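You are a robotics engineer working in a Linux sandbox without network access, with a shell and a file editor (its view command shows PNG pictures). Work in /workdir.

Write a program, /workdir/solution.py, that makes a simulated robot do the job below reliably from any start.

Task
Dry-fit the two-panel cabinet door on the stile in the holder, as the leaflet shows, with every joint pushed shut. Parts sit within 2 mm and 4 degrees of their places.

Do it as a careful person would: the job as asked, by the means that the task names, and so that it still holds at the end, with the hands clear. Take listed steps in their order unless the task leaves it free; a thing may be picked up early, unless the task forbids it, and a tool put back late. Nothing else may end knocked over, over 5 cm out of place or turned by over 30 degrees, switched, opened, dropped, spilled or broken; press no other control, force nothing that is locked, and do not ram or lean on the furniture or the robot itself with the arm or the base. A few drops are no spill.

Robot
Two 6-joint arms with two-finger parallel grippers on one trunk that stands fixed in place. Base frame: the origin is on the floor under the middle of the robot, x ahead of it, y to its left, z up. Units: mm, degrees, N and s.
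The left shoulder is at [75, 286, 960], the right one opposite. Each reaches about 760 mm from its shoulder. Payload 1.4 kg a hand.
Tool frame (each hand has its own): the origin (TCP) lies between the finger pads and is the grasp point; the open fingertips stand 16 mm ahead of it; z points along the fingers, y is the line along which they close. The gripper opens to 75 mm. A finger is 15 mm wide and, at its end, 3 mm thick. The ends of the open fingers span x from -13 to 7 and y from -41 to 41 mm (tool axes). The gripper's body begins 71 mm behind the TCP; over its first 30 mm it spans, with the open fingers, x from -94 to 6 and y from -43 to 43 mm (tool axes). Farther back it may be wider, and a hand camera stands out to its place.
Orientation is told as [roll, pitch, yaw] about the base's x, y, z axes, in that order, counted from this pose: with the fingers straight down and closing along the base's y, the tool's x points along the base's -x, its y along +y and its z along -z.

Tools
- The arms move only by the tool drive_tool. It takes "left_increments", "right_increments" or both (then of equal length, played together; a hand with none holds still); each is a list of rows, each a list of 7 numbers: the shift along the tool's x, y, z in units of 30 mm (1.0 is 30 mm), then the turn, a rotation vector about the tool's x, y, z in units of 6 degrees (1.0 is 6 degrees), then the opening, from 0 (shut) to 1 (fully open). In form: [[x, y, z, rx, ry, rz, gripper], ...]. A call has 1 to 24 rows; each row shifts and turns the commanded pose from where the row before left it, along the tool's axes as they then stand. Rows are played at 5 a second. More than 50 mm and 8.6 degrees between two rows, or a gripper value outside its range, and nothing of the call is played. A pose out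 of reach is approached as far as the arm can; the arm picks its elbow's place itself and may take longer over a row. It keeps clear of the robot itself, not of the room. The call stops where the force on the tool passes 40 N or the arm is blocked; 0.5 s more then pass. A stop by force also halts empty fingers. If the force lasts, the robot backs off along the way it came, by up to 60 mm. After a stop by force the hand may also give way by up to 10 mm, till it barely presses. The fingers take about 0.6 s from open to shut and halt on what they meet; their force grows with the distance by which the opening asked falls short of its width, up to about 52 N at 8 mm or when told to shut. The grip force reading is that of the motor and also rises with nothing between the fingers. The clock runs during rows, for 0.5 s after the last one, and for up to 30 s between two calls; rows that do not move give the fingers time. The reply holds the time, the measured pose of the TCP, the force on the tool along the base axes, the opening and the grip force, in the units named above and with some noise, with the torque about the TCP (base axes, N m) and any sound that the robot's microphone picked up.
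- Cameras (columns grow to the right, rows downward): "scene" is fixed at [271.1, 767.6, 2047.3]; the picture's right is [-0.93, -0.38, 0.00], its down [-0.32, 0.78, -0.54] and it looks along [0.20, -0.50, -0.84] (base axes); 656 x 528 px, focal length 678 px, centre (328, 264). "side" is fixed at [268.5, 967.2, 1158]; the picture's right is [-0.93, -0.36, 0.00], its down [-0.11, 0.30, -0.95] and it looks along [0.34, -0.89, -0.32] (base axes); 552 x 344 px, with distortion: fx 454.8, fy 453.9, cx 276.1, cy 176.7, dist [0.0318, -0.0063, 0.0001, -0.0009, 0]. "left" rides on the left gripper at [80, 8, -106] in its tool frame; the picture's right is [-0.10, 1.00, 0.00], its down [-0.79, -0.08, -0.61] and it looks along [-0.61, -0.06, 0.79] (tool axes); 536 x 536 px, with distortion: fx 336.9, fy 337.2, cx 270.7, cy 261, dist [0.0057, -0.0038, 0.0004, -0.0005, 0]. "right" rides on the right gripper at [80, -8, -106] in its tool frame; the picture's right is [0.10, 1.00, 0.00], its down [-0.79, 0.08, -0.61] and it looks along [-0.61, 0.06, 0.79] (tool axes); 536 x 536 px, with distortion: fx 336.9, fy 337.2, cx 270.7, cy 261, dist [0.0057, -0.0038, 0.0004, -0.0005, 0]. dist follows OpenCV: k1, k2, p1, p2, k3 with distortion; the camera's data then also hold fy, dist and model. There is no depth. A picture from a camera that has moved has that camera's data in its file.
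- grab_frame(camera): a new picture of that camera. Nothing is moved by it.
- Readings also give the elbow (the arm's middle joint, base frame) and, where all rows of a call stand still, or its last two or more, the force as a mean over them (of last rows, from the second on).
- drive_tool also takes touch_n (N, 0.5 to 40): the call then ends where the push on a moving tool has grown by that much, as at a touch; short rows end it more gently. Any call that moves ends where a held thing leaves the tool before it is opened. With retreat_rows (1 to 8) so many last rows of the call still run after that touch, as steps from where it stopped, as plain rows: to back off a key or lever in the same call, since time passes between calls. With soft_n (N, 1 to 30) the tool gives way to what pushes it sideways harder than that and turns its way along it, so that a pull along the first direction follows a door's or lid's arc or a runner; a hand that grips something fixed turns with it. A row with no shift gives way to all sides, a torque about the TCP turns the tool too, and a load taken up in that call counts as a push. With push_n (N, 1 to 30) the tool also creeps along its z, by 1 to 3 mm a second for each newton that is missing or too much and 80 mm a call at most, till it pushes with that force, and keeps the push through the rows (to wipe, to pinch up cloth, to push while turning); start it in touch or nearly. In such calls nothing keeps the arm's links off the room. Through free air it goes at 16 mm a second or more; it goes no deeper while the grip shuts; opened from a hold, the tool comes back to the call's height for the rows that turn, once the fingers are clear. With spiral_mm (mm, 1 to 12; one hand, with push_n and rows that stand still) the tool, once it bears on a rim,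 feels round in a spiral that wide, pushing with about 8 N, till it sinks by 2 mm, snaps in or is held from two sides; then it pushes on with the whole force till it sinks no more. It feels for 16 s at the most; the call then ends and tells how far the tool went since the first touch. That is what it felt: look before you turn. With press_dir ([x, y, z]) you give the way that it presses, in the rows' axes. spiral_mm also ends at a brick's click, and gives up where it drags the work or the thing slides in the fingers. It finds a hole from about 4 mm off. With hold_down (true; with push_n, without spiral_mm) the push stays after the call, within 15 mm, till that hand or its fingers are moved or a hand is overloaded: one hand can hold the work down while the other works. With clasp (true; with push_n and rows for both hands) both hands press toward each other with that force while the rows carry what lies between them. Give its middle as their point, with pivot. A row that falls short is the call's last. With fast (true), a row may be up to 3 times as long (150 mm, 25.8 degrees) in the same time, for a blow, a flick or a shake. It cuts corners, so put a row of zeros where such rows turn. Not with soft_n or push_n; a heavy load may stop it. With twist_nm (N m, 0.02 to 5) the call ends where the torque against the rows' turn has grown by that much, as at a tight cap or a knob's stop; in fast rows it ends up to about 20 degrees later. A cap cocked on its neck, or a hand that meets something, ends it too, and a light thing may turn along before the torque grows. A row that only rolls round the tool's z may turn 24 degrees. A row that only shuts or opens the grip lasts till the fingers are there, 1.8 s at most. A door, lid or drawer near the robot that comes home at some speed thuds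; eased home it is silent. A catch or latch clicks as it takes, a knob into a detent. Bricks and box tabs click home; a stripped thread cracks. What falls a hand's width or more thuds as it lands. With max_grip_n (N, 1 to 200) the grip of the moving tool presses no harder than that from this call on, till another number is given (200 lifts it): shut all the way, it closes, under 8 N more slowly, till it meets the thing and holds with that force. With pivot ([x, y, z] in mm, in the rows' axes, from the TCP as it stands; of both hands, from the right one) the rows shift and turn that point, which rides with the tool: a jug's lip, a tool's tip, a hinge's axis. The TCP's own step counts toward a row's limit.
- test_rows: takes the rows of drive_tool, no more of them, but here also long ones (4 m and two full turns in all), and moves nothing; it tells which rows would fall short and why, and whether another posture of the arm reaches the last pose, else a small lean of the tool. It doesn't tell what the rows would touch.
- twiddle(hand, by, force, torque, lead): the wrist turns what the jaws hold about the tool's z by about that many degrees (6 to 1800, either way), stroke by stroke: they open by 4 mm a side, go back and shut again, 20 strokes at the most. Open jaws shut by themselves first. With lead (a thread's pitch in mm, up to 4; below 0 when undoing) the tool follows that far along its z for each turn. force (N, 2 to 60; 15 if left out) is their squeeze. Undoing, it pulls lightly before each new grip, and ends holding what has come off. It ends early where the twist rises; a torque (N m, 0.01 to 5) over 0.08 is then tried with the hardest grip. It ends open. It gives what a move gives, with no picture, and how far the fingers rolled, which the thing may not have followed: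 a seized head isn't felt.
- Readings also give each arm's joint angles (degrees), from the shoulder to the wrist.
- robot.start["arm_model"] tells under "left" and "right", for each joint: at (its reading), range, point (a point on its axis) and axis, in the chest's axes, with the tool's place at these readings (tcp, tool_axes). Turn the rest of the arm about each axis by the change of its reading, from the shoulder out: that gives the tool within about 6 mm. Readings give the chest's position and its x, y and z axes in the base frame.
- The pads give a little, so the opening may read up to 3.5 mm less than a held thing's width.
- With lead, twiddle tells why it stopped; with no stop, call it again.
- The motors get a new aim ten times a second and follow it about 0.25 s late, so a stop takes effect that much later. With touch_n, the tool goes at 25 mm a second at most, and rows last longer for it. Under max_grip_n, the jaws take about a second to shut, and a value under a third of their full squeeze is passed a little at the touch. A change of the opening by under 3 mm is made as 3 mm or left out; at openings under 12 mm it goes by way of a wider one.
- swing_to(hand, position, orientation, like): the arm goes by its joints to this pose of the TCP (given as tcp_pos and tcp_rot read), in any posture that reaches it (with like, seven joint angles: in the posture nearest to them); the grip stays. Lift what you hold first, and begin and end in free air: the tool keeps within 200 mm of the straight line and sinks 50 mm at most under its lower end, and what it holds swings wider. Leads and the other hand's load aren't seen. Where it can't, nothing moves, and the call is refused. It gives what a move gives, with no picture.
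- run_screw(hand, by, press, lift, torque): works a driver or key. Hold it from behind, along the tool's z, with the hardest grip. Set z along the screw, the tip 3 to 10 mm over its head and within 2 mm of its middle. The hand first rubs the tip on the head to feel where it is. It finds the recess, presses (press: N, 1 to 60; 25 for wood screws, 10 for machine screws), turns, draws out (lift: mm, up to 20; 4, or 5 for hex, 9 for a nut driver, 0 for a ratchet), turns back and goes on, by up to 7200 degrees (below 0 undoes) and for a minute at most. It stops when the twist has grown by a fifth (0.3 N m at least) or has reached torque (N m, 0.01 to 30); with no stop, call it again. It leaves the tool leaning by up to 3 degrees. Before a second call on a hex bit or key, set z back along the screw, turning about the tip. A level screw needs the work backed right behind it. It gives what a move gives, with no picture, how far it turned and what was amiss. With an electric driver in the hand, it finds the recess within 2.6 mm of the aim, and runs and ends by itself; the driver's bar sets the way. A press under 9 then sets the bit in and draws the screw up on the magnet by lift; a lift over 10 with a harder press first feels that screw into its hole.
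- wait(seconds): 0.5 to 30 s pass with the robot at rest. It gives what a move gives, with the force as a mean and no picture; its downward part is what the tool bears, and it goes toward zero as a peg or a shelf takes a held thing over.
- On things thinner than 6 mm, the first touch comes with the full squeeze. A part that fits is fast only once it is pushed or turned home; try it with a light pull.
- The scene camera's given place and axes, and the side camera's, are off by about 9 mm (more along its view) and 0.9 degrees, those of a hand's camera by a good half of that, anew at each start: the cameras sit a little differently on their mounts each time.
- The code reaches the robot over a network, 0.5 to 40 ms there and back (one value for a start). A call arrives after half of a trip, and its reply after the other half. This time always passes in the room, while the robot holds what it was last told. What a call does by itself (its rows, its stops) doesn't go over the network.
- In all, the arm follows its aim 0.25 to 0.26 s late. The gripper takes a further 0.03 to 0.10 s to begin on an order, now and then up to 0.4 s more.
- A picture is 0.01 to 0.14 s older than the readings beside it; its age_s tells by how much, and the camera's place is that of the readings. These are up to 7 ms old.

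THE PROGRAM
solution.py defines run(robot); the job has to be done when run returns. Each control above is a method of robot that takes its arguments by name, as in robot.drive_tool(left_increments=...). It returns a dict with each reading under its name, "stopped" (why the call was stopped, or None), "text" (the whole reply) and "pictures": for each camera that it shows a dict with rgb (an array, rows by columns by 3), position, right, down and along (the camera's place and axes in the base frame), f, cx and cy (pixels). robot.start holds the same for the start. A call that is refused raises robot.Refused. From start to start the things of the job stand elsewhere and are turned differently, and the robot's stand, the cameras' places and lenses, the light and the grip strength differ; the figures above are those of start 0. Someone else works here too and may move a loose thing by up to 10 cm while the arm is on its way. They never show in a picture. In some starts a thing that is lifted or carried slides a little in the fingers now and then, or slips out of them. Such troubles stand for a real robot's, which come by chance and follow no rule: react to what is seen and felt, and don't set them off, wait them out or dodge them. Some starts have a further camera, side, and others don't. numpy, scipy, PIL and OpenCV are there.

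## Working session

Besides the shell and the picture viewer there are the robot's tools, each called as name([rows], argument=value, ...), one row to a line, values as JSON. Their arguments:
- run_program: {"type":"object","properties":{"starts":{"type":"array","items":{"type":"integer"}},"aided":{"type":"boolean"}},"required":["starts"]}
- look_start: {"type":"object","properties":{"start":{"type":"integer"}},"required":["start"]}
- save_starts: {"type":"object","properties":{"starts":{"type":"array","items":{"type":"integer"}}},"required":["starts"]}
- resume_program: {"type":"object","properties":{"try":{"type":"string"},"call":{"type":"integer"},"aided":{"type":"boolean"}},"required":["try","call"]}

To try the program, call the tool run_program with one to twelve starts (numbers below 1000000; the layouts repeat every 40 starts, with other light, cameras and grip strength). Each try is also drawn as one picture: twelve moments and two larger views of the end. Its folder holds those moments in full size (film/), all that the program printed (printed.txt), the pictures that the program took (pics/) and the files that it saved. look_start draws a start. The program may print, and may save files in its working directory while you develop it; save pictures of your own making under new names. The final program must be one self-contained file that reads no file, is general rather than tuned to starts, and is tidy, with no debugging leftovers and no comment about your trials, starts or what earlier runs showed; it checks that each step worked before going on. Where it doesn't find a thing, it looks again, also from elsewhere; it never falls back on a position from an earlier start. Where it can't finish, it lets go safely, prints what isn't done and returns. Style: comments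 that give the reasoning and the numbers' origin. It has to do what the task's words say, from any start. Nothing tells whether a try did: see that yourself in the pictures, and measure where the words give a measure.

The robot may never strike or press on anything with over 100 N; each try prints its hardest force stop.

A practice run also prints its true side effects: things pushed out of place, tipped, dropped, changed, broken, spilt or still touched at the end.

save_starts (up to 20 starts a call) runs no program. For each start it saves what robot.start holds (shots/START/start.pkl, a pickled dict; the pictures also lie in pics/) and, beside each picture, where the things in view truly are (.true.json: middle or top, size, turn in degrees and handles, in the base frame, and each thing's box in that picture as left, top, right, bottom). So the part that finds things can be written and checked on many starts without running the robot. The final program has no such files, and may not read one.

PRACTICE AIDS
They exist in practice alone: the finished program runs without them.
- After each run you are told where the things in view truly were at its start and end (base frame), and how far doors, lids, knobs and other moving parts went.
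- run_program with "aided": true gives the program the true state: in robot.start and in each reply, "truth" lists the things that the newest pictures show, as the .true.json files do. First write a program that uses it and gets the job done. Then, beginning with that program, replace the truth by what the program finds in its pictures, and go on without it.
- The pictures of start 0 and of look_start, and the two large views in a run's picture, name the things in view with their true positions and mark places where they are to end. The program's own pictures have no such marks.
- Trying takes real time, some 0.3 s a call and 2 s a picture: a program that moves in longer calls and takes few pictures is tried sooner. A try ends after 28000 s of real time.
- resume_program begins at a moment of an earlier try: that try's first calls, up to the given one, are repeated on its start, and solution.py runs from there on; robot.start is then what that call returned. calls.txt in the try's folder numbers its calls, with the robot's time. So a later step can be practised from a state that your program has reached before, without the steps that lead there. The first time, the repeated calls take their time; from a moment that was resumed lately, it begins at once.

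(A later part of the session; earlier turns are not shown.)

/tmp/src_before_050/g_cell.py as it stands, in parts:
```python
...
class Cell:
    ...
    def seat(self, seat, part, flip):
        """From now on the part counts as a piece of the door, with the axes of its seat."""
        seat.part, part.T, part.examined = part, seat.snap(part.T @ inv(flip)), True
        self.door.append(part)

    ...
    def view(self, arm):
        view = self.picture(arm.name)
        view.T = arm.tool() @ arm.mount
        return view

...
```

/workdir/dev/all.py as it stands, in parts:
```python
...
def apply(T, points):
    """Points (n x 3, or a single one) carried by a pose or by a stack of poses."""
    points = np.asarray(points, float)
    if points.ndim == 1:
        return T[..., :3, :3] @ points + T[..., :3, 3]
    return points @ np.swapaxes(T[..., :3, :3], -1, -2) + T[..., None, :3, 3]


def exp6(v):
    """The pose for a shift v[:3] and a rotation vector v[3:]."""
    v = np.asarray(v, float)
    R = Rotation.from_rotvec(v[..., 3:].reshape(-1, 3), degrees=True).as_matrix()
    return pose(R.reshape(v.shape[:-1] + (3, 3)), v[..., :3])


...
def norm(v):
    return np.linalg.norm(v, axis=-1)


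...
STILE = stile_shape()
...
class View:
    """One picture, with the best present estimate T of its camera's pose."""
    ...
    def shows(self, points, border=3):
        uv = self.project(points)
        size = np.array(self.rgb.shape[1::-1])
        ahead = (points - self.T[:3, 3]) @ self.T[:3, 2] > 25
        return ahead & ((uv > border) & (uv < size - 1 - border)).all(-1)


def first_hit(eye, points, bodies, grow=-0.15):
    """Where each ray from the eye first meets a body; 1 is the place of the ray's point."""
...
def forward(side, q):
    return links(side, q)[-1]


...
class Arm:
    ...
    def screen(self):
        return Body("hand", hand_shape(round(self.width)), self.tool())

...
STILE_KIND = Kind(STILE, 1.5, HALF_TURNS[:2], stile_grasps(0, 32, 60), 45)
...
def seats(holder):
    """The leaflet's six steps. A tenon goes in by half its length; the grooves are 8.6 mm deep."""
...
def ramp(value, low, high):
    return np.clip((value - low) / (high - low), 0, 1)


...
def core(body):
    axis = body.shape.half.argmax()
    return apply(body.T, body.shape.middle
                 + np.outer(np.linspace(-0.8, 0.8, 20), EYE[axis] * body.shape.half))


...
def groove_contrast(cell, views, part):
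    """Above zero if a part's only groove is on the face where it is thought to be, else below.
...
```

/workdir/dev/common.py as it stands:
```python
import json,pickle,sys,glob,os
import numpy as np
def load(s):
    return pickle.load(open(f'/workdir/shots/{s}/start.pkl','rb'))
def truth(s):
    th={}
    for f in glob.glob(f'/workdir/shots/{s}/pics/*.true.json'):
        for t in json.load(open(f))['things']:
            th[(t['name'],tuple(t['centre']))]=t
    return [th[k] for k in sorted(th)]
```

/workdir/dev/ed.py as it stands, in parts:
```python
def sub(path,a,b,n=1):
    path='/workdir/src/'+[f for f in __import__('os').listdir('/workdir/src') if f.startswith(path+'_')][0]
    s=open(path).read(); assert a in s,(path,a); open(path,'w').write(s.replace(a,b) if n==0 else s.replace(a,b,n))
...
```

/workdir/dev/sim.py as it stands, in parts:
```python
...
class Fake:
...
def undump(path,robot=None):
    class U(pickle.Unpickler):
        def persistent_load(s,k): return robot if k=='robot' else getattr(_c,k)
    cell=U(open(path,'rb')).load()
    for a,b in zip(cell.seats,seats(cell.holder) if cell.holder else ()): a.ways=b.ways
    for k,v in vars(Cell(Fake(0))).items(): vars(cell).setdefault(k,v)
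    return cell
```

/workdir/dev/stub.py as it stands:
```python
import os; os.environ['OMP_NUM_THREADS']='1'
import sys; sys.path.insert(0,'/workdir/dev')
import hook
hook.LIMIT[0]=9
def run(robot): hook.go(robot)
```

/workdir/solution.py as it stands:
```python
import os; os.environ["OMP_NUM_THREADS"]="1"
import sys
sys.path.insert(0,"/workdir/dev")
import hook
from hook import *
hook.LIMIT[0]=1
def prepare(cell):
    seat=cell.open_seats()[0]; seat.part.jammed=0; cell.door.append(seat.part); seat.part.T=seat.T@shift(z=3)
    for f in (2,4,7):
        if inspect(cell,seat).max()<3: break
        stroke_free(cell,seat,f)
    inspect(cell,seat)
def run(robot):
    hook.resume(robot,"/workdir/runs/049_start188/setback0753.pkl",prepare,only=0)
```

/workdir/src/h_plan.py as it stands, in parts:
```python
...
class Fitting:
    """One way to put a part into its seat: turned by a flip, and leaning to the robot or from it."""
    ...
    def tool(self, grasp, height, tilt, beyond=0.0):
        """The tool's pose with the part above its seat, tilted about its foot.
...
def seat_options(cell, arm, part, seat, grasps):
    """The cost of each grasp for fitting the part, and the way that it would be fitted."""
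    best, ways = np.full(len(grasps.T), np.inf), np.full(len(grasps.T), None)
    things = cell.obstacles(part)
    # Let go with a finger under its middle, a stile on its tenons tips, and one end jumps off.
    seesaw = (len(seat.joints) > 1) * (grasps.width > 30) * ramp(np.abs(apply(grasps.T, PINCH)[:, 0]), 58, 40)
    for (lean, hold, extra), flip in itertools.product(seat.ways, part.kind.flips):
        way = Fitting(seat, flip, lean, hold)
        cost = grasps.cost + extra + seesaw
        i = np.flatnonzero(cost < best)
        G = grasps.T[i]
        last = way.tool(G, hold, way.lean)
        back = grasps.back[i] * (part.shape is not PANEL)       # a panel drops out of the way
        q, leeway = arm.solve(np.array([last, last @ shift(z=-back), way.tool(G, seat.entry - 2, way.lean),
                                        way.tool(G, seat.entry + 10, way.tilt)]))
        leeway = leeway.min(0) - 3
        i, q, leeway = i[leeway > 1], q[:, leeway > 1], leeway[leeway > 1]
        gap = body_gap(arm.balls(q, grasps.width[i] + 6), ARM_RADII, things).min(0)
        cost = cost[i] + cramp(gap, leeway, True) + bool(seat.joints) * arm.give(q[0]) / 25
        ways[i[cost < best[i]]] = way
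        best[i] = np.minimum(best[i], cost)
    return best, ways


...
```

```bash
cd /workdir; grep -n "def first_hit" -A32 src/*.py | cut -d- -f3- | head -60; diff /tmp/src_before_050/k_finding.py src/k_finding.py; ls runs/050_start225/*.pkl; cat dev/sim.py | head -80
```

```text
    """Where each ray from the eye first meets a body; 1 is the place of the ray's point."""
    first = np.full(len(points), np.inf)
    for body in bodies:
        back = inv(body.T)
        origin = apply(back, eye)
        rays = apply(back, points) - origin
        for planes in body.shape.planes:
            height = planes[:, :3] @ origin + planes[:, 3] - grow
            rate = rays @ planes[:, :3].T
            t = -height / np.where(np.abs(rate) < 1e-9, 1e-9, rate)
            enter = np.where(rate <= -1e-9, t, -np.inf).max(1)
            leave = np.where(rate > -1e-9, t, np.inf).min(1)
            first = np.where((enter < leave) & (enter > 0), np.minimum(first, enter), first)
    return first


class Edges:
    """The edge samples of one body that one view should show."""

    def __init__(self, view, body, scene):
        self.view, self.body = view, body
        shape, T, eye = body.shape, body.T, view.T[:3, 3]
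        sight = unit(apply(inv(T), eye) - shape.point)
        facing1, facing2 = (sight * shape.n1).sum(1), (sight * shape.n2).sum(1)
        rim = shape.into.any(1)
        P = apply(T, shape.point)
        keep = (np.maximum(facing1, facing2) > np.where(rim, 0.2, 0.02)) & view.shows(P)
        # An edge within the outline goes if it is blunt, or if a face beside it is seen edge on.
        blunt = ((shape.n1 * shape.n2).sum(1) > 0.39) & (norm(shape.n1 - shape.n2) > 0.1)
        least = np.minimum(facing1, facing2)
        keep &= (least <= 0) | ((least > 0.04) & ~blunt)
        index = np.flatnonzero(keep)
12c12
< GROOVE_SHADE = 0.9                                  # grooves show darker than this, grain lighter
---
> GROOVE_SHADE = 0.85                                 # grooves show darker than this, grain lighter
343,345c343,346
<         for strip in strips[:2]:
<             seen &= (view.shows(strip) & (first_hit(eye, strip, cell.bodies) > 1)
<                      & (first_hit(eye, strip, view.screens, 2) > 1))
---
>         for strip, body in itertools.product(strips[:2], cell.bodies + view.screens):
>             # What has been seen only from afar may hide more than it is thought to.
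>             doubt = 0 if body is part else 2 if (body.carrier or body).examined or body in view.screens else 8
>             seen &= view.shows(strip) & (first_hit(eye, strip, [body], doubt) > 1)
348c349
<             total += side * (GROOVE_SHADE - light[2:].min() / light[:2].mean())
---
>             total += side * (GROOVE_SHADE - light[2:].min() / light[:2].mean()) * (light.max() > 40)
runs/050_start225/scene.pkl
runs/050_start225/setback0292.pkl
runs/050_start225/setback0312.pkl
runs/050_start225/setback0328.pkl
runs/050_start225/state0086.pkl
runs/050_start225/state0298.pkl
runs/050_start225/state0319.pkl
from core import *
HOLD=pickle.load(open('/workdir/dev/holders.pkl','rb'))
class Fake:
    def __init__(s,n): s.start=load(n)
def world(cell,tr,h):
    """bodies from the truth"""
    cell.holder=Body('holder',HOLDER,pose(rz(-90),(h[0],h[1],774.5))); W=dict(stile=[],rail=[],tenon=[],panel=[])
    for t in tr:
        n=t['name']; c=np.array(t['centre'],float); R=rz(t['yaw'])
        if n=='door stile':
            if t['tilt']>45: R=R@rx(90 if np.sin(np.radians(t['yaw']))<0 else -90)
            else: c[2]+=.5
            W['stile'].append(Part('stile',STILE_KIND,pose(R,c)))
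        elif 'rail' in n: W['rail'].append(Part(n,NARROW_KIND if 'narrow' in n else WIDE_KIND,pose(R@rx(90),c)))
        elif n=='beech tenon': W['tenon'].append(Part('tenon',TENON_KIND,pose(R,c)))
        elif n=='door panel': W['panel'].append(Part('panel',PANEL_KIND,pose(R,c)))
        elif n=='tenon block': W['block']=Body('block',BLOCK,pose(R,c))
    if len(W['panel'])==2: W['stand']=Body('stand',STAND,pose(W['panel'][0].T[:3,:3],np.r_[(W['panel'][0].T+W['panel'][1].T)[:2,3]/2,753]))
    cell.bodies=[cell.holder]+W['stile']+W['rail']+W['tenon']+W['panel']+[W[k] for k in('block','stand') if k in W]
    for p in W['tenon']: p.carrier=W.get('block')
    for p in W['panel']: p.carrier=W.get('stand')
    return W

def leaflet(cell,c,yaw):
    sh=Shape().solid(np.array([(x,y,z) for x in(-210,210) for y,z in((-97,-133),(97,-133),(0,133))],float)).done()
    sh.boxes=[(np.array([0,0,z]),np.array([210,97*(133-z+22)/266,22])) for z in np.linspace(-111,111,6)]
    cell.bodies.append(Body('leaflet',sh,pose(rz(yaw),c)))

import core as _c
_named={id(v):k for k,v in vars(_c).items() if isinstance(v,(Shape,Kind))}
def dump(cell,path):
    class P(pickle.Pickler):
        def persistent_id(s,o): return 'robot' if o is cell.robot else _named.get(id(o))
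    with open(path,'wb') as f: P(f).dump(cell)
def undump(path,robot=None):
    class U(pickle.Unpickler):
        def persistent_load(s,k): return robot if k=='robot' else getattr(_c,k)
    cell=U(open(path,'rb')).load()
    for a,b in zip(cell.seats,seats(cell.holder) if cell.holder else ()): a.ways=b.ways
    for k,v in vars(Cell(Fake(0))).items(): vars(cell).setdefault(k,v)
    return cell
```

```bash
cd /workdir; grep -n "def first_hit" src/*.py; grep -n "first_hit" src/*.py; grep -c "] groove stile" runs/049_*/trace.txt runs/050_*/trace.txt; grep -h "] groove stile" runs/049_*/trace.txt | awk '{print $4, $NF}' | sort -k2 -n | awk '{printf "%s ", $2} END {print ""}'
```

```text
src/c_vision.py:43:def first_hit(eye, points, bodies, grow=-0.15):
src/c_vision.py:43:def first_hit(eye, points, bodies, grow=-0.15):
src/c_vision.py:77:        index = index[(first_hit(eye, P[index], solids) > 1)
src/c_vision.py:78:                      & (first_hit(eye, P[index], view.screens, 0.8) > 1)]
src/c_vision.py:92:        on_bench = (to_bench < 4) & np.isinf(first_hit(eye, beside, solids))
src/g_cell.py:323:            seen[i] &= first_hit(cameras[i, :3, 3], points, screens + walls) > 1
src/k_finding.py:148:        if (self.view.shows(points) & (first_hit(eye, points, others) > 1)).mean() < 0.6:
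src/k_finding.py:346:            seen &= view.shows(strip) & (first_hit(eye, strip, [body], doubt) > 1)
runs/049_start161/trace.txt:4
runs/049_start166/trace.txt:2
runs/049_start167/trace.txt:22
runs/049_start170/trace.txt:6
runs/049_start171/trace.txt:4
runs/049_start174/trace.txt:3
runs/049_start177/trace.txt:2
runs/049_start181/trace.txt:5
runs/049_start185/trace.txt:5
runs/049_start188/trace.txt:3
runs/049_start192/trace.txt:11
runs/049_start197/trace.txt:3
runs/050_start185/trace.txt:2
runs/050_start225/trace.txt:0
0.29 0.31 0.33 0.34 0.35 0.35 0.35 0.35 0.37 0.38 0.39 0.39 0.41 0.43 0.43 0.44 0.44 0.44 0.47 0.47 0.48 0.48 0.52 0.53 0.53 0.53 0.53 0.54 0.55 0.56 0.56 0.56 0.56 0.56 0.58 0.58 0.64 0.65 0.66 0.70 0.72 0.75 0.76 0.81 0.82 0.87 0.88 0.90 0.92 0.93 0.93 0.97 0.97 0.97 0.97 0.97 0.98 0.98 0.98 1.00 1.00 1.01 1.01 1.01 1.01 1.01 1.02 1.02 1.05 1.16 
```

```bash
cd /workdir; PYTHONPATH=dev python3 - <<'E'
from ed import *
sub('k',"""            # What has been seen only from afar may hide more than it is thought to.
            doubt = 0 if body is part else 2 if (body.carrier or body).examined or body in view.screens else 8
            seen &= view.shows(strip) & (first_hit(eye, strip, [body], doubt) > 1)
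""","""            # What has been seen only from afar may hide more than it is thought to.
            doubt = 2 if body in view.screens or (body.carrier or body).examined else 8
            seen &= view.shows(strip) & (first_hit(eye, strip, [body], -0.2 if body is part else doubt) > 1)
""")
sub('h',"""    for (lean, hold, extra), flip in itertools.product(seat.ways, part.kind.flips):
        way = Fitting(seat, flip, lean, hold)
        cost = grasps.cost + extra + seesaw
""","""    # Held by the very fingertips, it twists in the jaws as soon as it touches its seat.
    bite = apply(grasps.T, 16 * Z)[:, 1] * np.sign(grasps.T[:, 1, 2])
    shallow = (part.shape is STILE) * (grasps.width > 30) * 1.5 * ramp(bite, 0, -4)
    for (lean, hold, extra), flip in itertools.product(seat.ways, part.kind.flips):
        way = Fitting(seat, flip, lean, hold)
        cost = grasps.cost + extra + seesaw + shallow
""")
E
cat > dev/t60.py <<'E'
from sim import *
import core,glob,json
core.say=lambda *a: print(*a)
cell=undump('/workdir/runs/050_start225/setback0292.pkl',Fake(0))
print(sorted(glob.glob('/workdir/runs/050_start225/pics/*'))[-8:])
g=STILE_KIND.grasps; bite=apply(g.T,16*Z)[:,1]*np.sign(g.T[:,1,2]); print(np.unique(bite[g.width>30].round(1)))
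for G in ([-35.3,-17.8,0,27.6,109.4,110.7],[-64.9,15.3,0,-31,110.1,-109.5]):
    T=exp6(np.array(G)); print(apply(T,16*Z)[1]*np.sign(T[1,2]))
E
cd dev; python3 t60.py; cat ../src/g_cell.py | sed -n 1,200p
```

```text
['/workdir/runs/050_start225/pics/345_left.json', '/workdir/runs/050_start225/pics/345_left.png', '/workdir/runs/050_start225/pics/348_left.json', '/workdir/runs/050_start225/pics/348_left.png', '/workdir/runs/050_start225/pics/366_left.json', '/workdir/runs/050_start225/pics/366_left.png', '/workdir/runs/050_start225/pics/367_right.json', '/workdir/runs/050_start225/pics/367_right.png']
[2.5 3.5 4.3 4.8 5. ]
-3.8939571224653715
-1.612310294231584


# ---------------------------------------------------------------------------
# The work cell: what is known of the things, looking at them, and getting past them
# ---------------------------------------------------------------------------

SOFT = 0.5                              # less support than this: not seen where it was expected
GOOD = 0.68                             # with more support, no better place is looked for
ASKEW = 2.5                             # a rail that leans by more degrees has to be set upright
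MIDDLE = np.array([575.0, 0])           # of where a holder can be that both arms reach
# Where an arm waits: beside its shoulder or, if it would there hide the bench, farther back.
PARKS = np.array([(-85, 0, 88, 80, 90, 0), (-140, 40, 50, 80, 90, 0)], float)


def tipped(T, axis, angle, centre=None):
    """Tool poses turned about an axis through their pinch, or through another centre."""
    R = exp6(np.concatenate([0 * axis * angle, axis * angle], -1))[..., :3, :3]
    centre = apply(T, PINCH) if centre is None else centre
    return pose(R, centre - (R @ centre[..., None])[..., 0]) @ T


def squared(grasp):
    """The nearest grasp at which both pads lie flat on the part."""
    closing = grasp[:3, 1]
    axis = EYE[np.abs(closing).argmax()] * np.sign(closing[np.abs(closing).argmax()])
    grasp = tipped(grasp, unit(np.cross(closing, axis)), angle_between(closing, axis))
    return shift(*-axis * (axis @ grasp[:3, 3])) @ grasp


@functools.lru_cache(maxsize=8)
def zones(x, y, tall):
    """The room that the arms keep out of, for a holder at x and y."""
    # The robot's own trunk, other people's benches on both sides, odds and ends along the back.
    boxes = [((-150, -460, 0), (160, 460, 850)), ((x + 300, y - 650, 0), (x + 900, y + 650, 1500))] + [
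        ((x - 300, y + side * 650, 0), (x + 500, y + side * 1400, 930)) for side in (-1, 1)]
    if tall:    # the leaflet stands behind the holder; the panels' stand may be nearer
        boxes += [((x + near, y - 650, 0), (x + 300, y + 650, top)) for near, top in ((40, 1010), (-100, 890))]
    return [Body("zone", block_shape(2 * half), shift(*middle))
            for middle, half in (bounds(corners(*box)) for box in boxes)]


class Cell:
    def __init__(self, robot):
        self.robot, self.bodies = robot, []
        self.left, self.right = self.arms = [Arm(robot, name) for name in ("left", "right")]
        self.left.other, self.right.other = self.right, self.left
        self.rng = np.random.default_rng(1)
        self.holder, self.door = None, []       # door: the parts that are in their seats
        self.seats = []
        self.scene = None                       # the scene camera's pose, once known
        self.setbacks = 0                       # at the present step
        self.missing = kit()                    # groups of bodies whose place is not known
        self.mirages = []                       # names and places of finds that may have been false
        self.displaced = {}                     # where things stood that have to be put back
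        eye = np.array(robot.start["pictures"]["scene"]["position"], float)
        sights = unit(np.column_stack(grid(range(350, 801, 50), range(-550, 551, 50), [TABLE])) - eye)
        for arm in self.arms:
            balls = arm.balls(PARKS[0]) - eye
            hidden = (norm(balls) ** 2 - (sights @ balls.T) ** 2 < (ARM_RADII + 10) ** 2).any(1)
            arm.parked = PARKS[int(hidden.mean() > 0.02)]

    @property
    def centre(self):
        return self.holder.T[:2, 3] if self.holder else MIDDLE

    @property
    def fixed(self):
        return [self.holder, *self.door] if self.holder else []

    def group(self, body):
        """A body by itself, or a tray followed by all that stands in it."""
        tray = body.carrier or body
        return [tray] + [other for other in self.bodies if other.carrier is tray]

    def leaders(self):
        return [body for body in self.bodies if not body.carrier and body not in self.fixed]

    def lose(self, body):
        group = self.group(body)
        group[0].examined, group[0].jammed = False, 0
        for bodies in (self.bodies, self.door):
            bodies[:] = [other for other in bodies if other not in group]
        self.missing.append(group)

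    def open_seats(self):
        return [seat for seat in self.seats if seat.part not in self.door]

    def seat(self, seat, part, flip):
        """From now on the part counts as a piece of the door, with the axes of its seat."""
        seat.part, part.T, part.examined = part, seat.snap(part.T @ inv(flip)), True
        self.door.append(part)

    def hand_with(self, part):
        return next((arm for arm in self.arms if arm.held is part), None)

    # -- looking

    def picture(self, camera):
        view = View(self.robot.grab_frame(camera=camera)["pictures"][camera])
        view.screens = [arm.screen() for arm in self.arms]
        if camera == "scene":
            view.screens += TRUNK + self.left.link_screens() + self.right.link_screens()
        return view

    def view(self, arm):
        view = self.picture(arm.name)
        view.T = arm.tool() @ arm.mount
        return view

    def look(self, arms, freedoms=(), reach=12, views=None, least=SOFT, widths=(1,)):
        """Fits the hand cameras, and what the freedoms set free, to new pictures.

        While the fit is not good, the vital freedoms are widened by the next of the `widths`.
        Nothing is changed unless their bodies were found, or are out of sight.
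        """
        views = views or [self.view(arm) for arm in arms]
        freed = [body for freedom in freedoms for body in freedom.members]
        vital, trials = [freedom.members for freedom in freedoms if freedom.vital], []
        for width in widths:
            cameras = [Freedom([view] + [arm.held] * bool(arm.held), view.T, arm.camera_doubt())
                       for arm, view in zip(arms, views)]
            widened = [Freedom(f.members, f.frame, f.spread * (width if f.vital else 1)) for f in freedoms]
            fit = Fit(views, list(dict.fromkeys(self.fixed + freed)), self.bodies, widened + cameras,
                      reach * width ** 0.8)
            worst = min([fit.support()[0] * (fit.support()[1] > 8)] + [
                share for share, length in map(fit.support, vital) if length > 5])
            trials.append((fit.evidence(None) - 5 * np.log(width), worst, fit, fit.x, cameras))
            fit.place(0 * fit.x)
            if worst > GOOD:
                break
        _, worst, fit, x, cameras = max(trials, key=lambda trial: (trial[1] > least, trial[0]))
        fit.found = worst > least
        if not fit.found:
            return fit
        fit.place(x)
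        for arm, view, camera in zip(arms, views, cameras):
            share, length = fit.support(self.fixed, view)
            if share > 0.6 and length > 60:
                arm.learn(view.T, fit.covariance(camera))
            arm.fix(view.T)
        for arm in self.arms:
            if arm.held:
                arm.grasp = inv(arm.held.T) @ arm.tool() if arm.held in freed else arm.grasp
        return fit

    def locate(self, arms, freedoms, reach=12, least=SOFT):
        """A look that has to succeed."""
        fit = self.look(arms, freedoms, reach, None, least, (1, 2, 4))
        if not fit.found:
            raise Setback(f"the {freedoms[0].members[0].name} is not where it should be")
        return fit.views

    def resting(self, body, mm):
        """A loose thing can slide on the bench; so can a tray, with all that stands in it."""
        group = self.group(body)
        return Freedom(group, pose(EYE, group[0].T[:3, 3]), [mm, mm, 0.4, 0.3, 0.3, mm / 3])

    def loose(self, body, mm):
        """As above; besides, a part in a tray has 1.5 mm of play, and leans by up to 6 degrees."""
        return [self.resting(body, mm)] + [
            Freedom([part], part.T @ shift(z=8 - part.shape.half[2]),
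                    [1, 0.4, 0.3, min(mm / 2, 4), 0.3, 0.3], vital=part is body)
            for part in self.group(body)[1:] if part is body or part.shape is PANEL]

    def lean(self, rail):
        """Of a rail on its tenon, in degrees toward the robot."""
        return log6(inv(self.door[0].T) @ rail.part.T @ inv(rail.offset))[3]

    def set_lean(self, rail, lean):
        rail.part.T = self.door[0].T @ about(22.5 * Z, rx(lean)) @ rail.offset

    def rocking(self):
        """The freedoms of the door so far, once the play in it is set back to its middle.

        It has about 1 mm along the holder. The rails right themselves, unless the panels' weight
        keeps them leaning.
        """
        seated = [seat for seat in self.seats if seat.part in self.door]
        rails = [seat for seat in seated if seat.part.name == "rail"]
        offsets = [inv(seat.T) @ seat.snap(seat.part.T) for seat in seated]
        offsets[0] = offsets[0] @ shift(np.clip((inv(self.holder.T) @ self.door[0].T)[0, 3], -1.2, 1.2))
        leans = {rail: self.lean(rail) for rail in rails if abs(self.lean(rail)) > ASKEW}
        for seat, offset in zip(seated, offsets):
            seat.part.T = seat.T @ offset
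            if seat in leans:
                self.set_lean(seat, leans[seat])
        freedoms = [Freedom(list(self.door), self.holder.T @ shift(z=-22.5),
                            [0.6, 0.25, 0.3, 0.4, 0.1, 0.08], vital=False)]
        groups = [[seat.part for seat in seated if seat is rail or seat.rails == [rail]]
                  for rail in rails] + [[seat.part] for seat in seated if len(seat.rails) > 1]
        for group in groups:
            foot = self.door[0].T @ shift((inv(self.door[0].T) @ group[0].T)[0, 3], 0, 22.5)
            freedoms.append(Freedom(group, foot, [0.5, 0.3, 0, 1.0, 0, 35 / group[0].shape.half[0]],
                                    vital=False))
        if groups:
            freedoms.append(Freedom(sum(groups, []), self.door[0].T @ shift(z=22.5), [0, 0, 0, 2, 0, 0]))
        return freedoms

    @staticmethod
    def in_jaws(arm, mm=2.5, degrees=5.0):
```

```bash
cd /workdir; ls runs/050_start225/pics | grep json | tail -22 | tr '\n' ' '; sed -n 286,296p runs/050_start225/calls.txt | cut -c1-150; cat > dev/t60.py <<'E'
from sim import *
import core,glob,json,sys
core.say=lambda *a: print(*a)
cell=undump('/workdir/runs/050_start225/setback0292.pkl',Fake(0))
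part=cell.seats[0].part; part.T=cell.seats[0].T
def pic(p):
    d=json.load(open(p+'.json')); d['rgb']=cv2.imread(p+'.png')[:,:,::-1].copy(); return d
for n in sorted(glob.glob('/workdir/runs/050_start225/pics/*json'))[-22:]:
    name=n.split('_')[-1][:-5]
    if name not in ('left','right'): continue
    d=pic(n[:-5]); arm=getattr(cell,name)
    v=View(d); v.screens=[a.screen() for a in cell.arms]
    raw=forward(arm.side,arm.q)@arm.mount
    if norm(raw[:3,3]-v.T[:3,3])<12:
        v.T=arm.tool()@arm.mount
        print(n[-14:],groove_contrast(cell,[v],part))
E
cd dev; python3 t60.py
```

```text
301_right.json 303_left.json 304_right.json 306_left.json 307_right.json 313_left.json 314_right.json 317_left.json 318_right.json 323_left.json 324_right.json 326_left.json 327_right.json 329_left.json 330_right.json 332_left.json 333_right.json 341_scene.json 345_left.json 348_left.json 366_left.json 367_right.json 286 670.1 s grab_frame
287 673.4 s drive_tool
288 673.4 s grab_frame
289 673.5 s grab_frame
290 679.0 s drive_tool
291 679.0 s grab_frame
292 679.1 s grab_frame
293 680.8 s drive_tool
294 681.8 s drive_tool
295 687.2 s drive_tool
296 688.7 s drive_tool
/329_left.json 0
/332_left.json 0
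groove stile 1 35 [192.3 182.  183.5 189.4 194.2] 0.98
333_right.json -0.13058603
```

```bash
cd /workdir/dev; timeout 300 python3 t42.py 2>&1 | tail -5; cd ..; python3 dev/build.py /tmp/final.py; cp dev/stub.py solution.py
```

```text
entered [ -1.    0.4 131.4  -1.    0.4 131.4] [ 0.8  0.1 -0.3] [0. 0.]
entered [ -0.   -0.3 125.3   0.   -0.3 125.3] [ 0.8  0.1 -0.3] [4.5 4.5]
sunk in 6.0 14 125.29547013476072 [ 0. -0. -0.  0. -0.  0.]
True
stood up 5 14.812020869447434 [-0.  0.  0.  0. -0. -0.] 11.778997598264084
undefined set()
unused set()
  unused in plan_drag {'cost'}
3275 lines; long: 30
```

run_program(starts=[1003,1004,1008,1009,1012,1013,1015,1018,1019,1020,1022,1024], aided=false)

```text
start 1003: the program ran to its end; ended at 1755 s after 1080 calls; force stops 0; side effects: none; picture: runs/053_start1003/film.png
truly, at the start (base frame, mm): door stile middle [334.0, -107.0, 750.0], turned -86.0 degrees; narrow rail middle [412.0, 181.0, 750.0], turned -81.0 degrees; wide rail middle [356.0, 275.0, 750.0], turned -99.0 degrees; narrow rail middle [369.0, 363.0, 750.0], turned -99.0 degrees; beech tenon middle [314.0, -397.0, 765.0], turned -77.0 degrees; beech tenon middle [328.0, -461.0, 765.0], turned -77.0 degrees; beech tenon middle [363.0, -386.0, 765.0], turned -77.0 degrees; beech tenon middle [377.0, -450.0, 765.0], turned -77.0 degrees; beech tenon middle [412.0, -375.0, 765.0], turned -77.0 degrees; beech tenon middle [426.0, -439.0, 765.0], turned -77.0 degrees; door panel middle [592.0, -376.0, 818.0], turned -127.0 degrees; door panel middle [637.0, -410.0, 818.0], turned -127.0 degrees; door stile middle [569.0, 3.0, 762.0], turned 86.0 degrees; tenon block middle [370.0, -418.0, 749.0], turned -77.0 degrees; panel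 stand middle [617.0, -395.0, 753.0], turned -127.0 degrees
truly, at the end (base frame, mm): door stile middle [496.0, -60.0, 950.0], turned 90.0 degrees; narrow rail middle [497.0, -218.0, 862.0], turned 90.0 degrees; wide rail middle [497.0, -59.0, 862.0], turned -90.0 degrees; narrow rail middle [497.0, 98.0, 862.0], turned -90.0 degrees; beech tenon middle [497.0, 97.0, 796.0], turned 90.0 degrees; beech tenon middle [497.0, -218.0, 797.0], turned -90.0 degrees; beech tenon middle [497.0, 97.0, 927.0], turned -90.0 degrees; beech tenon middle [497.0, -60.0, 927.0], turned -90.0 degrees; beech tenon middle [497.0, -218.0, 926.0], turned -90.0 degrees; door panel middle [497.0, -141.0, 861.0], turned -90.0 degrees; door panel middle [497.0, 22.0, 861.0], turned -90.0 degrees; door stile middle [497.0, -60.0, 774.0], turned 90.0 degrees; tenon block middle [369.0, -418.0, 749.0], turned -77.0 degrees
The door is together.
calls 1080 2256s

start 1004: the program ran to its end; ended at 1478 s after 934 calls; force stops 0; side effects: none; picture: runs/053_start1004/film.png
truly, at the start (base frame, mm): door stile middle [365.0, 111.0, 750.0], turned -92.0 degrees; narrow rail middle [484.0, 319.0, 750.0], turned -71.0 degrees; wide rail middle [373.0, 409.0, 750.0], turned -89.0 degrees; narrow rail middle [423.0, 523.0, 750.0], turned -113.0 degrees; beech tenon middle [385.0, -210.0, 765.0], turned -102.0 degrees; beech tenon middle [371.0, -275.0, 765.0], turned -102.0 degrees; beech tenon middle [434.0, -220.0, 765.0], turned -102.0 degrees; beech tenon middle [420.0, -285.0, 765.0], turned -102.0 degrees; beech tenon middle [483.0, -231.0, 765.0], turned -102.0 degrees; beech tenon middle [469.0, -295.0, 765.0], turned -102.0 degrees; door panel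 middle [578.0, -239.0, 818.0], turned -96.0 degrees; door panel middle [634.0, -245.0, 818.0], turned -96.0 degrees; door stile middle [578.0, 53.0, 774.0], turned -53.0 degrees; tenon block middle [427.0, -253.0, 749.0], turned -102.0 degrees
truly, at the end (base frame, mm): door stile middle [547.0, 91.0, 949.0], turned -90.0 degrees; narrow rail middle [547.0, -67.0, 862.0], turned 89.0 degrees; wide rail middle [547.0, 91.0, 862.0], turned -90.0 degrees; narrow rail middle [547.0, 248.0, 862.0], turned -90.0 degrees; beech tenon middle [547.0, 91.0, 796.0], turned -90.0 degrees; beech tenon middle [547.0, 248.0, 796.0], turned -90.0 degrees; beech tenon middle [547.0, 248.0, 926.0], turned -90.0 degrees; beech tenon middle [547.0, -67.0, 796.0], turned -90.0 degrees; beech tenon middle [547.0, -67.0, 927.0], turned -90.0 degrees; beech tenon middle [547.0, 91.0, 927.0], turned -89.0 degrees; door panel middle [547.0, 173.0, 861.0], turned -90.0 degrees; door panel middle [547.0, 10.0, 861.0], turned -90.0 degrees; door stile middle [547.0, 91.0, 774.0], turned -90.0 degrees
The door is together.
calls 934 1959s

start 1008: the program ran to its end; ended at 1608 s after 951 calls; force stops 0; side effects: none; picture: runs/053_start1008/film.png
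truly, at the start (base frame, mm): door stile middle [385.0, -37.0, 750.0], turned -93.0 degrees; narrow rail middle [395.0, 189.0, 750.0], turned -88.0 degrees; wide rail middle [461.0, 275.0, 750.0], turned -104.0 degrees; narrow rail middle [424.0, 389.0, 750.0], turned -104.0 degrees; beech tenon middle [327.0, -309.0, 765.0], turned -87.0 degrees; beech tenon middle [331.0, -375.0, 765.0], turned -87.0 degrees; beech tenon middle [377.0, -306.0, 765.0], turned -87.0 degrees; beech tenon middle [380.0, -372.0, 765.0], turned -87.0 degrees; beech tenon middle [427.0, -303.0, 765.0], turned -87.0 degrees; beech tenon middle [430.0, -369.0, 765.0], turned -87.0 degrees; door panel middle [539.0, -377.0, 818.0], turned -94.0 degrees; door panel middle [595.0, -380.0, 818.0], turned -94.0 degrees; door stile middle [540.0, -73.0, 774.0], turned 57.0 degrees; tenon block middle [379.0, -339.0, 749.0], turned -87.0 degrees
truly, at the end (base frame, mm): door stile middle [546.0, -60.0, 950.0], turned -90.0 degrees; narrow rail middle [547.0, 97.0, 862.0], turned -90.0 degrees; wide rail middle [547.0, -61.0, 862.0], turned -90.0 degrees; narrow rail middle [547.0, -217.0, 862.0], turned 90.0 degrees; beech tenon middle [547.0, 98.0, 797.0], turned -90.0 degrees; beech tenon middle [547.0, -60.0, 797.0], turned -90.0 degrees; beech tenon middle [547.0, -218.0, 797.0], turned -90.0 degrees; beech tenon middle [547.0, 97.0, 928.0], turned -90.0 degrees; beech tenon middle [547.0, -61.0, 927.0], turned -90.0 degrees; beech tenon middle [547.0, -218.0, 927.0], turned -90.0 degrees; door panel middle [547.0, -142.0, 861.0], turned -90.0 degrees; door panel middle [547.0, 21.0, 861.0], turned -90.0 degrees; door stile middle [547.0, -60.0, 774.0], turned 90.0 degrees
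The door is together.
calls 951 2128s

start 1009: the program ran to its end; ended at 1392 s after 845 calls; force stops 0; side effects: none; picture: runs/053_start1009/film.png
truly, at the start (base frame, mm): door stile middle [371.0, 41.0, 750.0], turned -78.0 degrees; narrow rail middle [395.0, 280.0, 750.0], turned -97.0 degrees; wide rail middle [409.0, 369.0, 750.0], turned -101.0 degrees; narrow rail middle [516.0, 490.0, 750.0], turned -101.0 degrees; beech tenon middle [380.0, -235.0, 765.0], turned -88.0 degrees; beech tenon middle [383.0, -301.0, 765.0], turned -88.0 degrees; beech tenon middle [430.0, -233.0, 765.0], turned -88.0 degrees; beech tenon middle [433.0, -299.0, 765.0], turned -88.0 degrees; beech tenon middle [480.0, -231.0, 765.0], turned -88.0 degrees; beech tenon middle [483.0, -297.0, 765.0], turned -88.0 degrees; door panel middle [601.0, -294.0, 818.0], turned -122.0 degrees; door panel middle [648.0, -323.0, 818.0], turned -122.0 degrees; door stile middle [638.0, 96.0, 762.0], turned -78.0 degrees; tenon block middle [432.0, -266.0, 749.0], turned -88.0 degrees
truly, at the end (base frame, mm): door stile middle [547.0, 41.0, 949.0], turned -90.0 degrees; narrow rail middle [547.0, 198.0, 862.0], turned -90.0 degrees; wide rail middle [547.0, 41.0, 862.0], turned -90.0 degrees; narrow rail middle [547.0, -117.0, 862.0], turned 90.0 degrees; beech tenon middle [547.0, 199.0, 797.0], turned -90.0 degrees; beech tenon middle [547.0, 40.0, 797.0], turned -90.0 degrees; beech tenon middle [547.0, -118.0, 797.0], turned -90.0 degrees; beech tenon middle [547.0, 199.0, 927.0], turned 90.0 degrees; beech tenon middle [547.0, 40.0, 927.0], turned -90.0 degrees; beech tenon middle [547.0, -117.0, 927.0], turned -89.0 degrees; door panel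 middle [547.0, 122.0, 861.0], turned -90.0 degrees; door panel middle [547.0, -41.0, 861.0], turned -90.0 degrees; door stile middle [547.0, 40.0, 774.0], turned -90.0 degrees
The door is together.
calls 845 1862s

start 1012: the program ran to its end; ended at 1747 s after 1048 calls; force stops 0; side effects: none; picture: runs/053_start1012/film.png
truly, at the start (base frame, mm): door stile middle [347.0, -42.0, 750.0], turned -94.0 degrees; narrow rail middle [410.0, 225.0, 750.0], turned -85.0 degrees; wide rail middle [423.0, 324.0, 750.0], turned -89.0 degrees; narrow rail middle [378.0, 446.0, 750.0], turned -97.0 degrees; beech tenon middle [375.0, -297.0, 765.0], turned -96.0 degrees; beech tenon middle [369.0, -363.0, 765.0], turned -96.0 degrees; beech tenon middle [425.0, -302.0, 765.0], turned -96.0 degrees; beech tenon middle [418.0, -368.0, 765.0], turned -96.0 degrees; beech tenon middle [475.0, -307.0, 765.0], turned -96.0 degrees; beech tenon middle [468.0, -373.0, 765.0], turned -96.0 degrees; door panel middle [579.0, -355.0, 818.0], turned -126.0 degrees; door panel middle [625.0, -388.0, 818.0], turned -126.0 degrees; door stile middle [596.0, -23.0, 774.0], turned 150.0 degrees; tenon block middle [422.0, -335.0, 749.0], turned -96.0 degrees
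truly, at the end (base frame, mm): door stile middle [546.0, -10.0, 950.0], turned -90.0 degrees; narrow rail middle [547.0, 147.0, 862.0], turned -90.0 degrees; wide rail middle [547.0, -10.0, 862.0], turned -90.0 degrees; narrow rail middle [547.0, -167.0, 862.0], turned 90.0 degrees; beech tenon middle [547.0, -10.0, 797.0], turned -91.0 degrees; beech tenon middle [547.0, 148.0, 797.0], turned 90.0 degrees; beech tenon middle [547.0, 148.0, 927.0], turned -91.0 degrees; beech tenon middle [547.0, -167.0, 796.0], turned -91.0 degrees; beech tenon middle [547.0, -167.0, 928.0], turned -90.0 degrees; beech tenon middle [547.0, -10.0, 927.0], turned -90.0 degrees; door panel middle [547.0, -91.0, 861.0], turned -90.0 degrees; door panel middle [547.0, 71.0, 861.0], turned -90.0 degrees; door stile middle [547.0, -10.0, 774.0], turned -90.0 degrees
The door is together.
calls 1048 2296s

start 1013: the program ran to its end; ended at 2001 s after 1259 calls; force stops 0; side effects: none; picture: runs/053_start1013/film.png
truly, at the start (base frame, mm): door stile middle [381.0, 99.0, 750.0], turned -86.0 degrees; narrow rail middle [400.0, 322.0, 750.0], turned -89.0 degrees; wide rail middle [456.0, 420.0, 750.0], turned -81.0 degrees; narrow rail middle [454.0, 567.0, 750.0], turned -110.0 degrees; beech tenon middle [395.0, -167.0, 765.0], turned -115.0 degrees; beech tenon middle [367.0, -227.0, 765.0], turned -115.0 degrees; beech tenon middle [440.0, -188.0, 765.0], turned -115.0 degrees; beech tenon middle [412.0, -248.0, 765.0], turned -115.0 degrees; beech tenon middle [485.0, -210.0, 765.0], turned -115.0 degrees; beech tenon middle [457.0, -269.0, 765.0], turned -115.0 degrees; door panel middle [563.0, -263.0, 818.0], turned -81.0 degrees; door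 panel middle [618.0, -254.0, 818.0], turned -81.0 degrees; door stile middle [629.0, 26.0, 772.0], turned 134.0 degrees; tenon block middle [426.0, -218.0, 749.0], turned -115.0 degrees; panel stand middle [593.0, -258.0, 753.0], turned -81.0 degrees
truly, at the end (base frame, mm): door stile middle [547.0, 91.0, 950.0], turned -90.0 degrees; narrow rail middle [547.0, 248.0, 862.0], turned -90.0 degrees; wide rail middle [547.0, 90.0, 862.0], turned -90.0 degrees; narrow rail middle [547.0, -67.0, 862.0], turned 90.0 degrees; beech tenon middle [547.0, 90.0, 797.0], turned -91.0 degrees; beech tenon middle [547.0, 248.0, 797.0], turned -90.0 degrees; beech tenon middle [547.0, 249.0, 927.0], turned -90.0 degrees; beech tenon middle [547.0, -68.0, 797.0], turned -90.0 degrees; beech tenon middle [547.0, -68.0, 927.0], turned -91.0 degrees; beech tenon middle [547.0, 91.0, 928.0], turned -90.0 degrees; door panel middle [547.0, 173.0, 861.0], turned 90.0 degrees; door panel middle [547.0, 9.0, 861.0], turned 90.0 degrees; door stile middle [547.0, 91.0, 774.0], turned 90.0 degrees
The door is together.
calls 1259 2529s

start 1015: the program ran to its end; ended at 1554 s after 964 calls; force stops 0; side effects: none; picture: runs/053_start1015/film.png
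truly, at the start (base frame, mm): door stile middle [384.0, -83.0, 750.0], turned -88.0 degrees; narrow rail middle [482.0, 190.0, 750.0], turned -80.0 degrees; wide rail middle [473.0, 278.0, 750.0], turned -80.0 degrees; narrow rail middle [537.0, 389.0, 750.0], turned -101.0 degrees; beech tenon middle [478.0, -352.0, 765.0], turned -89.0 degrees; beech tenon middle [479.0, -418.0, 765.0], turned -89.0 degrees; beech tenon middle [528.0, -351.0, 765.0], turned -89.0 degrees; beech tenon middle [529.0, -417.0, 765.0], turned -89.0 degrees; beech tenon middle [578.0, -350.0, 765.0], turned -89.0 degrees; beech tenon middle [579.0, -416.0, 765.0], turned -89.0 degrees; door panel middle [662.0, -397.0, 818.0], turned -103.0 degrees; door panel middle [716.0, -410.0, 818.0], turned -103.0 degrees; door stile middle [630.0, -64.0, 774.0], turned 31.0 degrees; tenon block middle [528.0, -384.0, 749.0], turned -89.0 degrees
truly, at the end (base frame, mm): door stile middle [597.0, -60.0, 950.0], turned -90.0 degrees; narrow rail middle [597.0, 98.0, 862.0], turned -90.0 degrees; wide rail middle [597.0, -60.0, 862.0], turned -90.0 degrees; narrow rail middle [597.0, -218.0, 862.0], turned 90.0 degrees; beech tenon middle [597.0, 98.0, 797.0], turned -90.0 degrees; beech tenon middle [597.0, -61.0, 797.0], turned -91.0 degrees; beech tenon middle [597.0, -219.0, 797.0], turned -90.0 degrees; beech tenon middle [597.0, 98.0, 927.0], turned 90.0 degrees; beech tenon middle [597.0, -61.0, 927.0], turned -90.0 degrees; beech tenon middle [597.0, -218.0, 926.0], turned -89.0 degrees; door panel middle [597.0, -141.0, 861.0], turned -90.0 degrees; door panel middle [597.0, 22.0, 861.0], turned -90.0 degrees; door stile middle [597.0, -60.0, 774.0], turned 90.0 degrees
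The door is together.
calls 964 1961s

start 1018: the program ran to its end; ended at 2745 s after 2028 calls; force stops 0; side effects: none; picture: runs/053_start1018/film.png
truly, at the start (base frame, mm): door stile middle [334.0, -87.0, 750.0], turned -85.0 degrees; narrow rail middle [372.0, 138.0, 750.0], turned -88.0 degrees; wide rail middle [444.0, 217.0, 750.0], turned -101.0 degrees; narrow rail middle [464.0, 321.0, 750.0], turned -83.0 degrees; beech tenon middle [352.0, -434.0, 765.0], turned -73.0 degrees; beech tenon middle [372.0, -497.0, 765.0], turned -73.0 degrees; beech tenon middle [400.0, -419.0, 765.0], turned -73.0 degrees; beech tenon middle [419.0, -482.0, 765.0], turned -73.0 degrees; beech tenon middle [447.0, -405.0, 765.0], turned -73.0 degrees; beech tenon middle [467.0, -468.0, 765.0], turned -73.0 degrees; door panel middle [557.0, -417.0, 818.0], turned -98.0 degrees; door panel middle [612.0, -425.0, 818.0], turned -98.0 degrees; door stile middle [584.0, -95.0, 772.0], turned -177.0 degrees; tenon block middle [409.0, -451.0, 749.0], turned -73.0 degrees
truly, at the end (base frame, mm): door stile middle [497.0, -110.0, 949.0], turned -90.0 degrees; narrow rail middle [497.0, 48.0, 862.0], turned -90.0 degrees; wide rail middle [497.0, -110.0, 862.0], turned -90.0 degrees; narrow rail middle [497.0, -267.0, 862.0], turned 91.0 degrees; beech tenon middle [497.0, 47.0, 797.0], turned -91.0 degrees; beech tenon middle [497.0, -110.0, 797.0], turned -90.0 degrees; beech tenon middle [497.0, -267.0, 797.0], turned -90.0 degrees; beech tenon middle [496.0, 47.0, 926.0], turned -90.0 degrees; beech tenon middle [497.0, -110.0, 927.0], turned -90.0 degrees; beech tenon middle [497.0, -267.0, 926.0], turned -89.0 degrees; door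 panel middle [497.0, -190.0, 861.0], turned 90.0 degrees; door panel middle [497.0, -27.0, 861.0], turned -90.0 degrees; door stile middle [497.0, -110.0, 774.0], turned -90.0 degrees
The door is together.
calls 2028 3522s

start 1019: the program ran to its end; ended at 1428 s after 878 calls; force stops 0; side effects: none; picture: runs/053_start1019/film.png
truly, at the start (base frame, mm): door stile middle [417.0, 56.0, 750.0], turned -78.0 degrees; narrow rail middle [502.0, 299.0, 750.0], turned -77.0 degrees; wide rail middle [493.0, 385.0, 750.0], turned -92.0 degrees; narrow rail middle [570.0, 482.0, 750.0], turned -104.0 degrees; beech tenon middle [458.0, -284.0, 765.0], turned -89.0 degrees; beech tenon middle [459.0, -350.0, 765.0], turned -89.0 degrees; beech tenon middle [508.0, -283.0, 765.0], turned -89.0 degrees; beech tenon middle [509.0, -349.0, 765.0], turned -89.0 degrees; beech tenon middle [558.0, -283.0, 765.0], turned -89.0 degrees; beech tenon middle [559.0, -349.0, 765.0], turned -89.0 degrees; door panel middle [698.0, -300.0, 818.0], turned -112.0 degrees; door panel middle [750.0, -321.0, 818.0], turned -112.0 degrees; door stile middle [651.0, 71.0, 774.0], turned 36.0 degrees; tenon block middle [508.0, -316.0, 749.0], turned -89.0 degrees
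truly, at the end (base frame, mm): door stile middle [597.0, 41.0, 949.0], turned -90.0 degrees; narrow rail middle [597.0, 199.0, 862.0], turned -89.0 degrees; wide rail middle [597.0, 41.0, 862.0], turned -90.0 degrees; narrow rail middle [597.0, -117.0, 862.0], turned 89.0 degrees; beech tenon middle [597.0, 199.0, 797.0], turned -90.0 degrees; beech tenon middle [597.0, 40.0, 796.0], turned -91.0 degrees; beech tenon middle [597.0, -117.0, 797.0], turned -91.0 degrees; beech tenon middle [597.0, 199.0, 927.0], turned -90.0 degrees; beech tenon middle [597.0, 41.0, 927.0], turned -91.0 degrees; beech tenon middle [597.0, -117.0, 927.0], turned -90.0 degrees; door panel middle [597.0, 123.0, 861.0], turned -90.0 degrees; door panel middle [597.0, -40.0, 861.0], turned -90.0 degrees; door stile middle [597.0, 40.0, 774.0], turned -90.0 degrees
The door is together.
calls 878 1883s

start 1020: the program ran to its end; ended at 1315 s after 764 calls; force stops 0; side effects: none; picture: runs/053_start1020/film.png
truly, at the start (base frame, mm): door stile middle [412.0, -79.0, 750.0], turned -86.0 degrees; narrow rail middle [401.0, 155.0, 750.0], turned -84.0 degrees; wide rail middle [450.0, 266.0, 750.0], turned -80.0 degrees; narrow rail middle [434.0, 405.0, 750.0], turned -86.0 degrees; beech tenon middle [355.0, -346.0, 765.0], turned -72.0 degrees; beech tenon middle [376.0, -408.0, 765.0], turned -72.0 degrees; beech tenon middle [402.0, -330.0, 765.0], turned -72.0 degrees; beech tenon middle [423.0, -392.0, 765.0], turned -72.0 degrees; beech tenon middle [450.0, -314.0, 765.0], turned -72.0 degrees; beech tenon middle [471.0, -377.0, 765.0], turned -72.0 degrees; door panel middle [664.0, -301.0, 818.0], turned -125.0 degrees; door panel middle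 [710.0, -333.0, 818.0], turned -125.0 degrees; door stile middle [547.0, -60.0, 774.0], turned -90.0 degrees; tenon block middle [413.0, -361.0, 749.0], turned -72.0 degrees
truly, at the end (base frame, mm): door stile middle [547.0, -60.0, 949.0], turned -90.0 degrees; narrow rail middle [546.0, 98.0, 862.0], turned -90.0 degrees; wide rail middle [547.0, -59.0, 862.0], turned -90.0 degrees; narrow rail middle [547.0, -217.0, 862.0], turned 90.0 degrees; beech tenon middle [547.0, 97.0, 797.0], turned -90.0 degrees; beech tenon middle [547.0, -60.0, 797.0], turned -90.0 degrees; beech tenon middle [547.0, -217.0, 797.0], turned -90.0 degrees; beech tenon middle [546.0, 98.0, 927.0], turned -89.0 degrees; beech tenon middle [547.0, -60.0, 928.0], turned -90.0 degrees; beech tenon middle [547.0, -218.0, 927.0], turned -90.0 degrees; door panel middle [547.0, -140.0, 861.0], turned -90.0 degrees; door panel middle [547.0, 22.0, 861.0], turned -90.0 degrees; door stile middle [547.0, -60.0, 774.0], turned -90.0 degrees
The door is together.
calls 764 1795s

start 1022: the program ran to its end; ended at 2455 s after 1604 calls; force stops 0; side effects: none; picture: runs/053_start1022/film.png
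truly, at the start (base frame, mm): door stile middle [324.0, -91.0, 750.0], turned -92.0 degrees; narrow rail middle [321.0, 141.0, 750.0], turned -88.0 degrees; wide rail middle [365.0, 227.0, 750.0], turned -87.0 degrees; narrow rail middle [321.0, 330.0, 750.0], turned -79.0 degrees; beech tenon middle [335.0, -353.0, 765.0], turned -116.0 degrees; beech tenon middle [306.0, -412.0, 765.0], turned -116.0 degrees; beech tenon middle [380.0, -375.0, 765.0], turned -116.0 degrees; beech tenon middle [351.0, -434.0, 765.0], turned -116.0 degrees; beech tenon middle [425.0, -397.0, 765.0], turned -116.0 degrees; beech tenon middle [396.0, -456.0, 765.0], turned -116.0 degrees; door panel middle [591.0, -379.0, 818.0], turned -56.0 degrees; door panel middle [637.0, -348.0, 818.0], turned -56.0 degrees; door stile middle [503.0, -84.0, 774.0], turned 45.0 degrees; tenon block middle [365.0, -405.0, 749.0], turned -116.0 degrees; panel stand middle [617.0, -362.0, 753.0], turned -56.0 degrees
truly, at the end (base frame, mm): door stile middle [497.0, -110.0, 949.0], turned -90.0 degrees; narrow rail middle [497.0, -267.0, 862.0], turned 90.0 degrees; wide rail middle [497.0, -109.0, 862.0], turned -90.0 degrees; narrow rail middle [498.0, 49.0, 862.0], turned -90.0 degrees; beech tenon middle [497.0, -109.0, 797.0], turned -90.0 degrees; beech tenon middle [497.0, 48.0, 797.0], turned 90.0 degrees; beech tenon middle [498.0, 48.0, 927.0], turned -90.0 degrees; beech tenon middle [497.0, -268.0, 796.0], turned -90.0 degrees; beech tenon middle [497.0, -268.0, 926.0], turned -90.0 degrees; beech tenon middle [497.0, -109.0, 927.0], turned -90.0 degrees; door panel middle [497.0, -28.0, 861.0], turned 90.0 degrees; door panel middle [497.0, -190.0, 861.0], turned 90.0 degrees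; door stile middle [497.0, -110.0, 774.0], turned 90.0 degrees
The door is together.
calls 1604 3019s

start 1024: the program ran to its end; ended at 1583 s after 980 calls; force stops 0; side effects: none; picture: runs/053_start1024/film.png
truly, at the start (base frame, mm): door stile middle [410.0, 26.0, 750.0], turned -95.0 degrees; narrow rail middle [531.0, 287.0, 750.0], turned -90.0 degrees; wide rail middle [460.0, 365.0, 750.0], turned -82.0 degrees; narrow rail middle [561.0, 515.0, 750.0], turned -68.0 degrees; beech tenon middle [414.0, -264.0, 765.0], turned -98.0 degrees; beech tenon middle [405.0, -329.0, 765.0], turned -98.0 degrees; beech tenon middle [464.0, -271.0, 765.0], turned -98.0 degrees; beech tenon middle [455.0, -336.0, 765.0], turned -98.0 degrees; beech tenon middle [513.0, -278.0, 765.0], turned -98.0 degrees; beech tenon middle [504.0, -343.0, 765.0], turned -98.0 degrees; door panel middle [579.0, -248.0, 818.0], turned -92.0 degrees; door panel middle [635.0, -250.0, 818.0], turned -92.0 degrees; door stile middle [639.0, 70.0, 774.0], turned -158.0 degrees; tenon block middle [459.0, -303.0, 749.0], turned -98.0 degrees
truly, at the end (base frame, mm): door stile middle [597.0, 40.0, 950.0], turned -90.0 degrees; narrow rail middle [597.0, 198.0, 862.0], turned -89.0 degrees; wide rail middle [597.0, 40.0, 862.0], turned -91.0 degrees; narrow rail middle [597.0, -118.0, 862.0], turned 90.0 degrees; beech tenon middle [597.0, 40.0, 796.0], turned -91.0 degrees; beech tenon middle [597.0, 198.0, 797.0], turned -90.0 degrees; beech tenon middle [597.0, 198.0, 927.0], turned 89.0 degrees; beech tenon middle [597.0, -118.0, 797.0], turned -90.0 degrees; beech tenon middle [597.0, -119.0, 927.0], turned -90.0 degrees; beech tenon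 middle [597.0, 39.0, 927.0], turned -90.0 degrees; door panel middle [597.0, 122.0, 861.0], turned -90.0 degrees; door panel middle [597.0, -42.0, 861.0], turned -90.0 degrees; door stile middle [597.0, 40.0, 774.0], turned 90.0 degrees
The door is together.
calls 980 2110s
```

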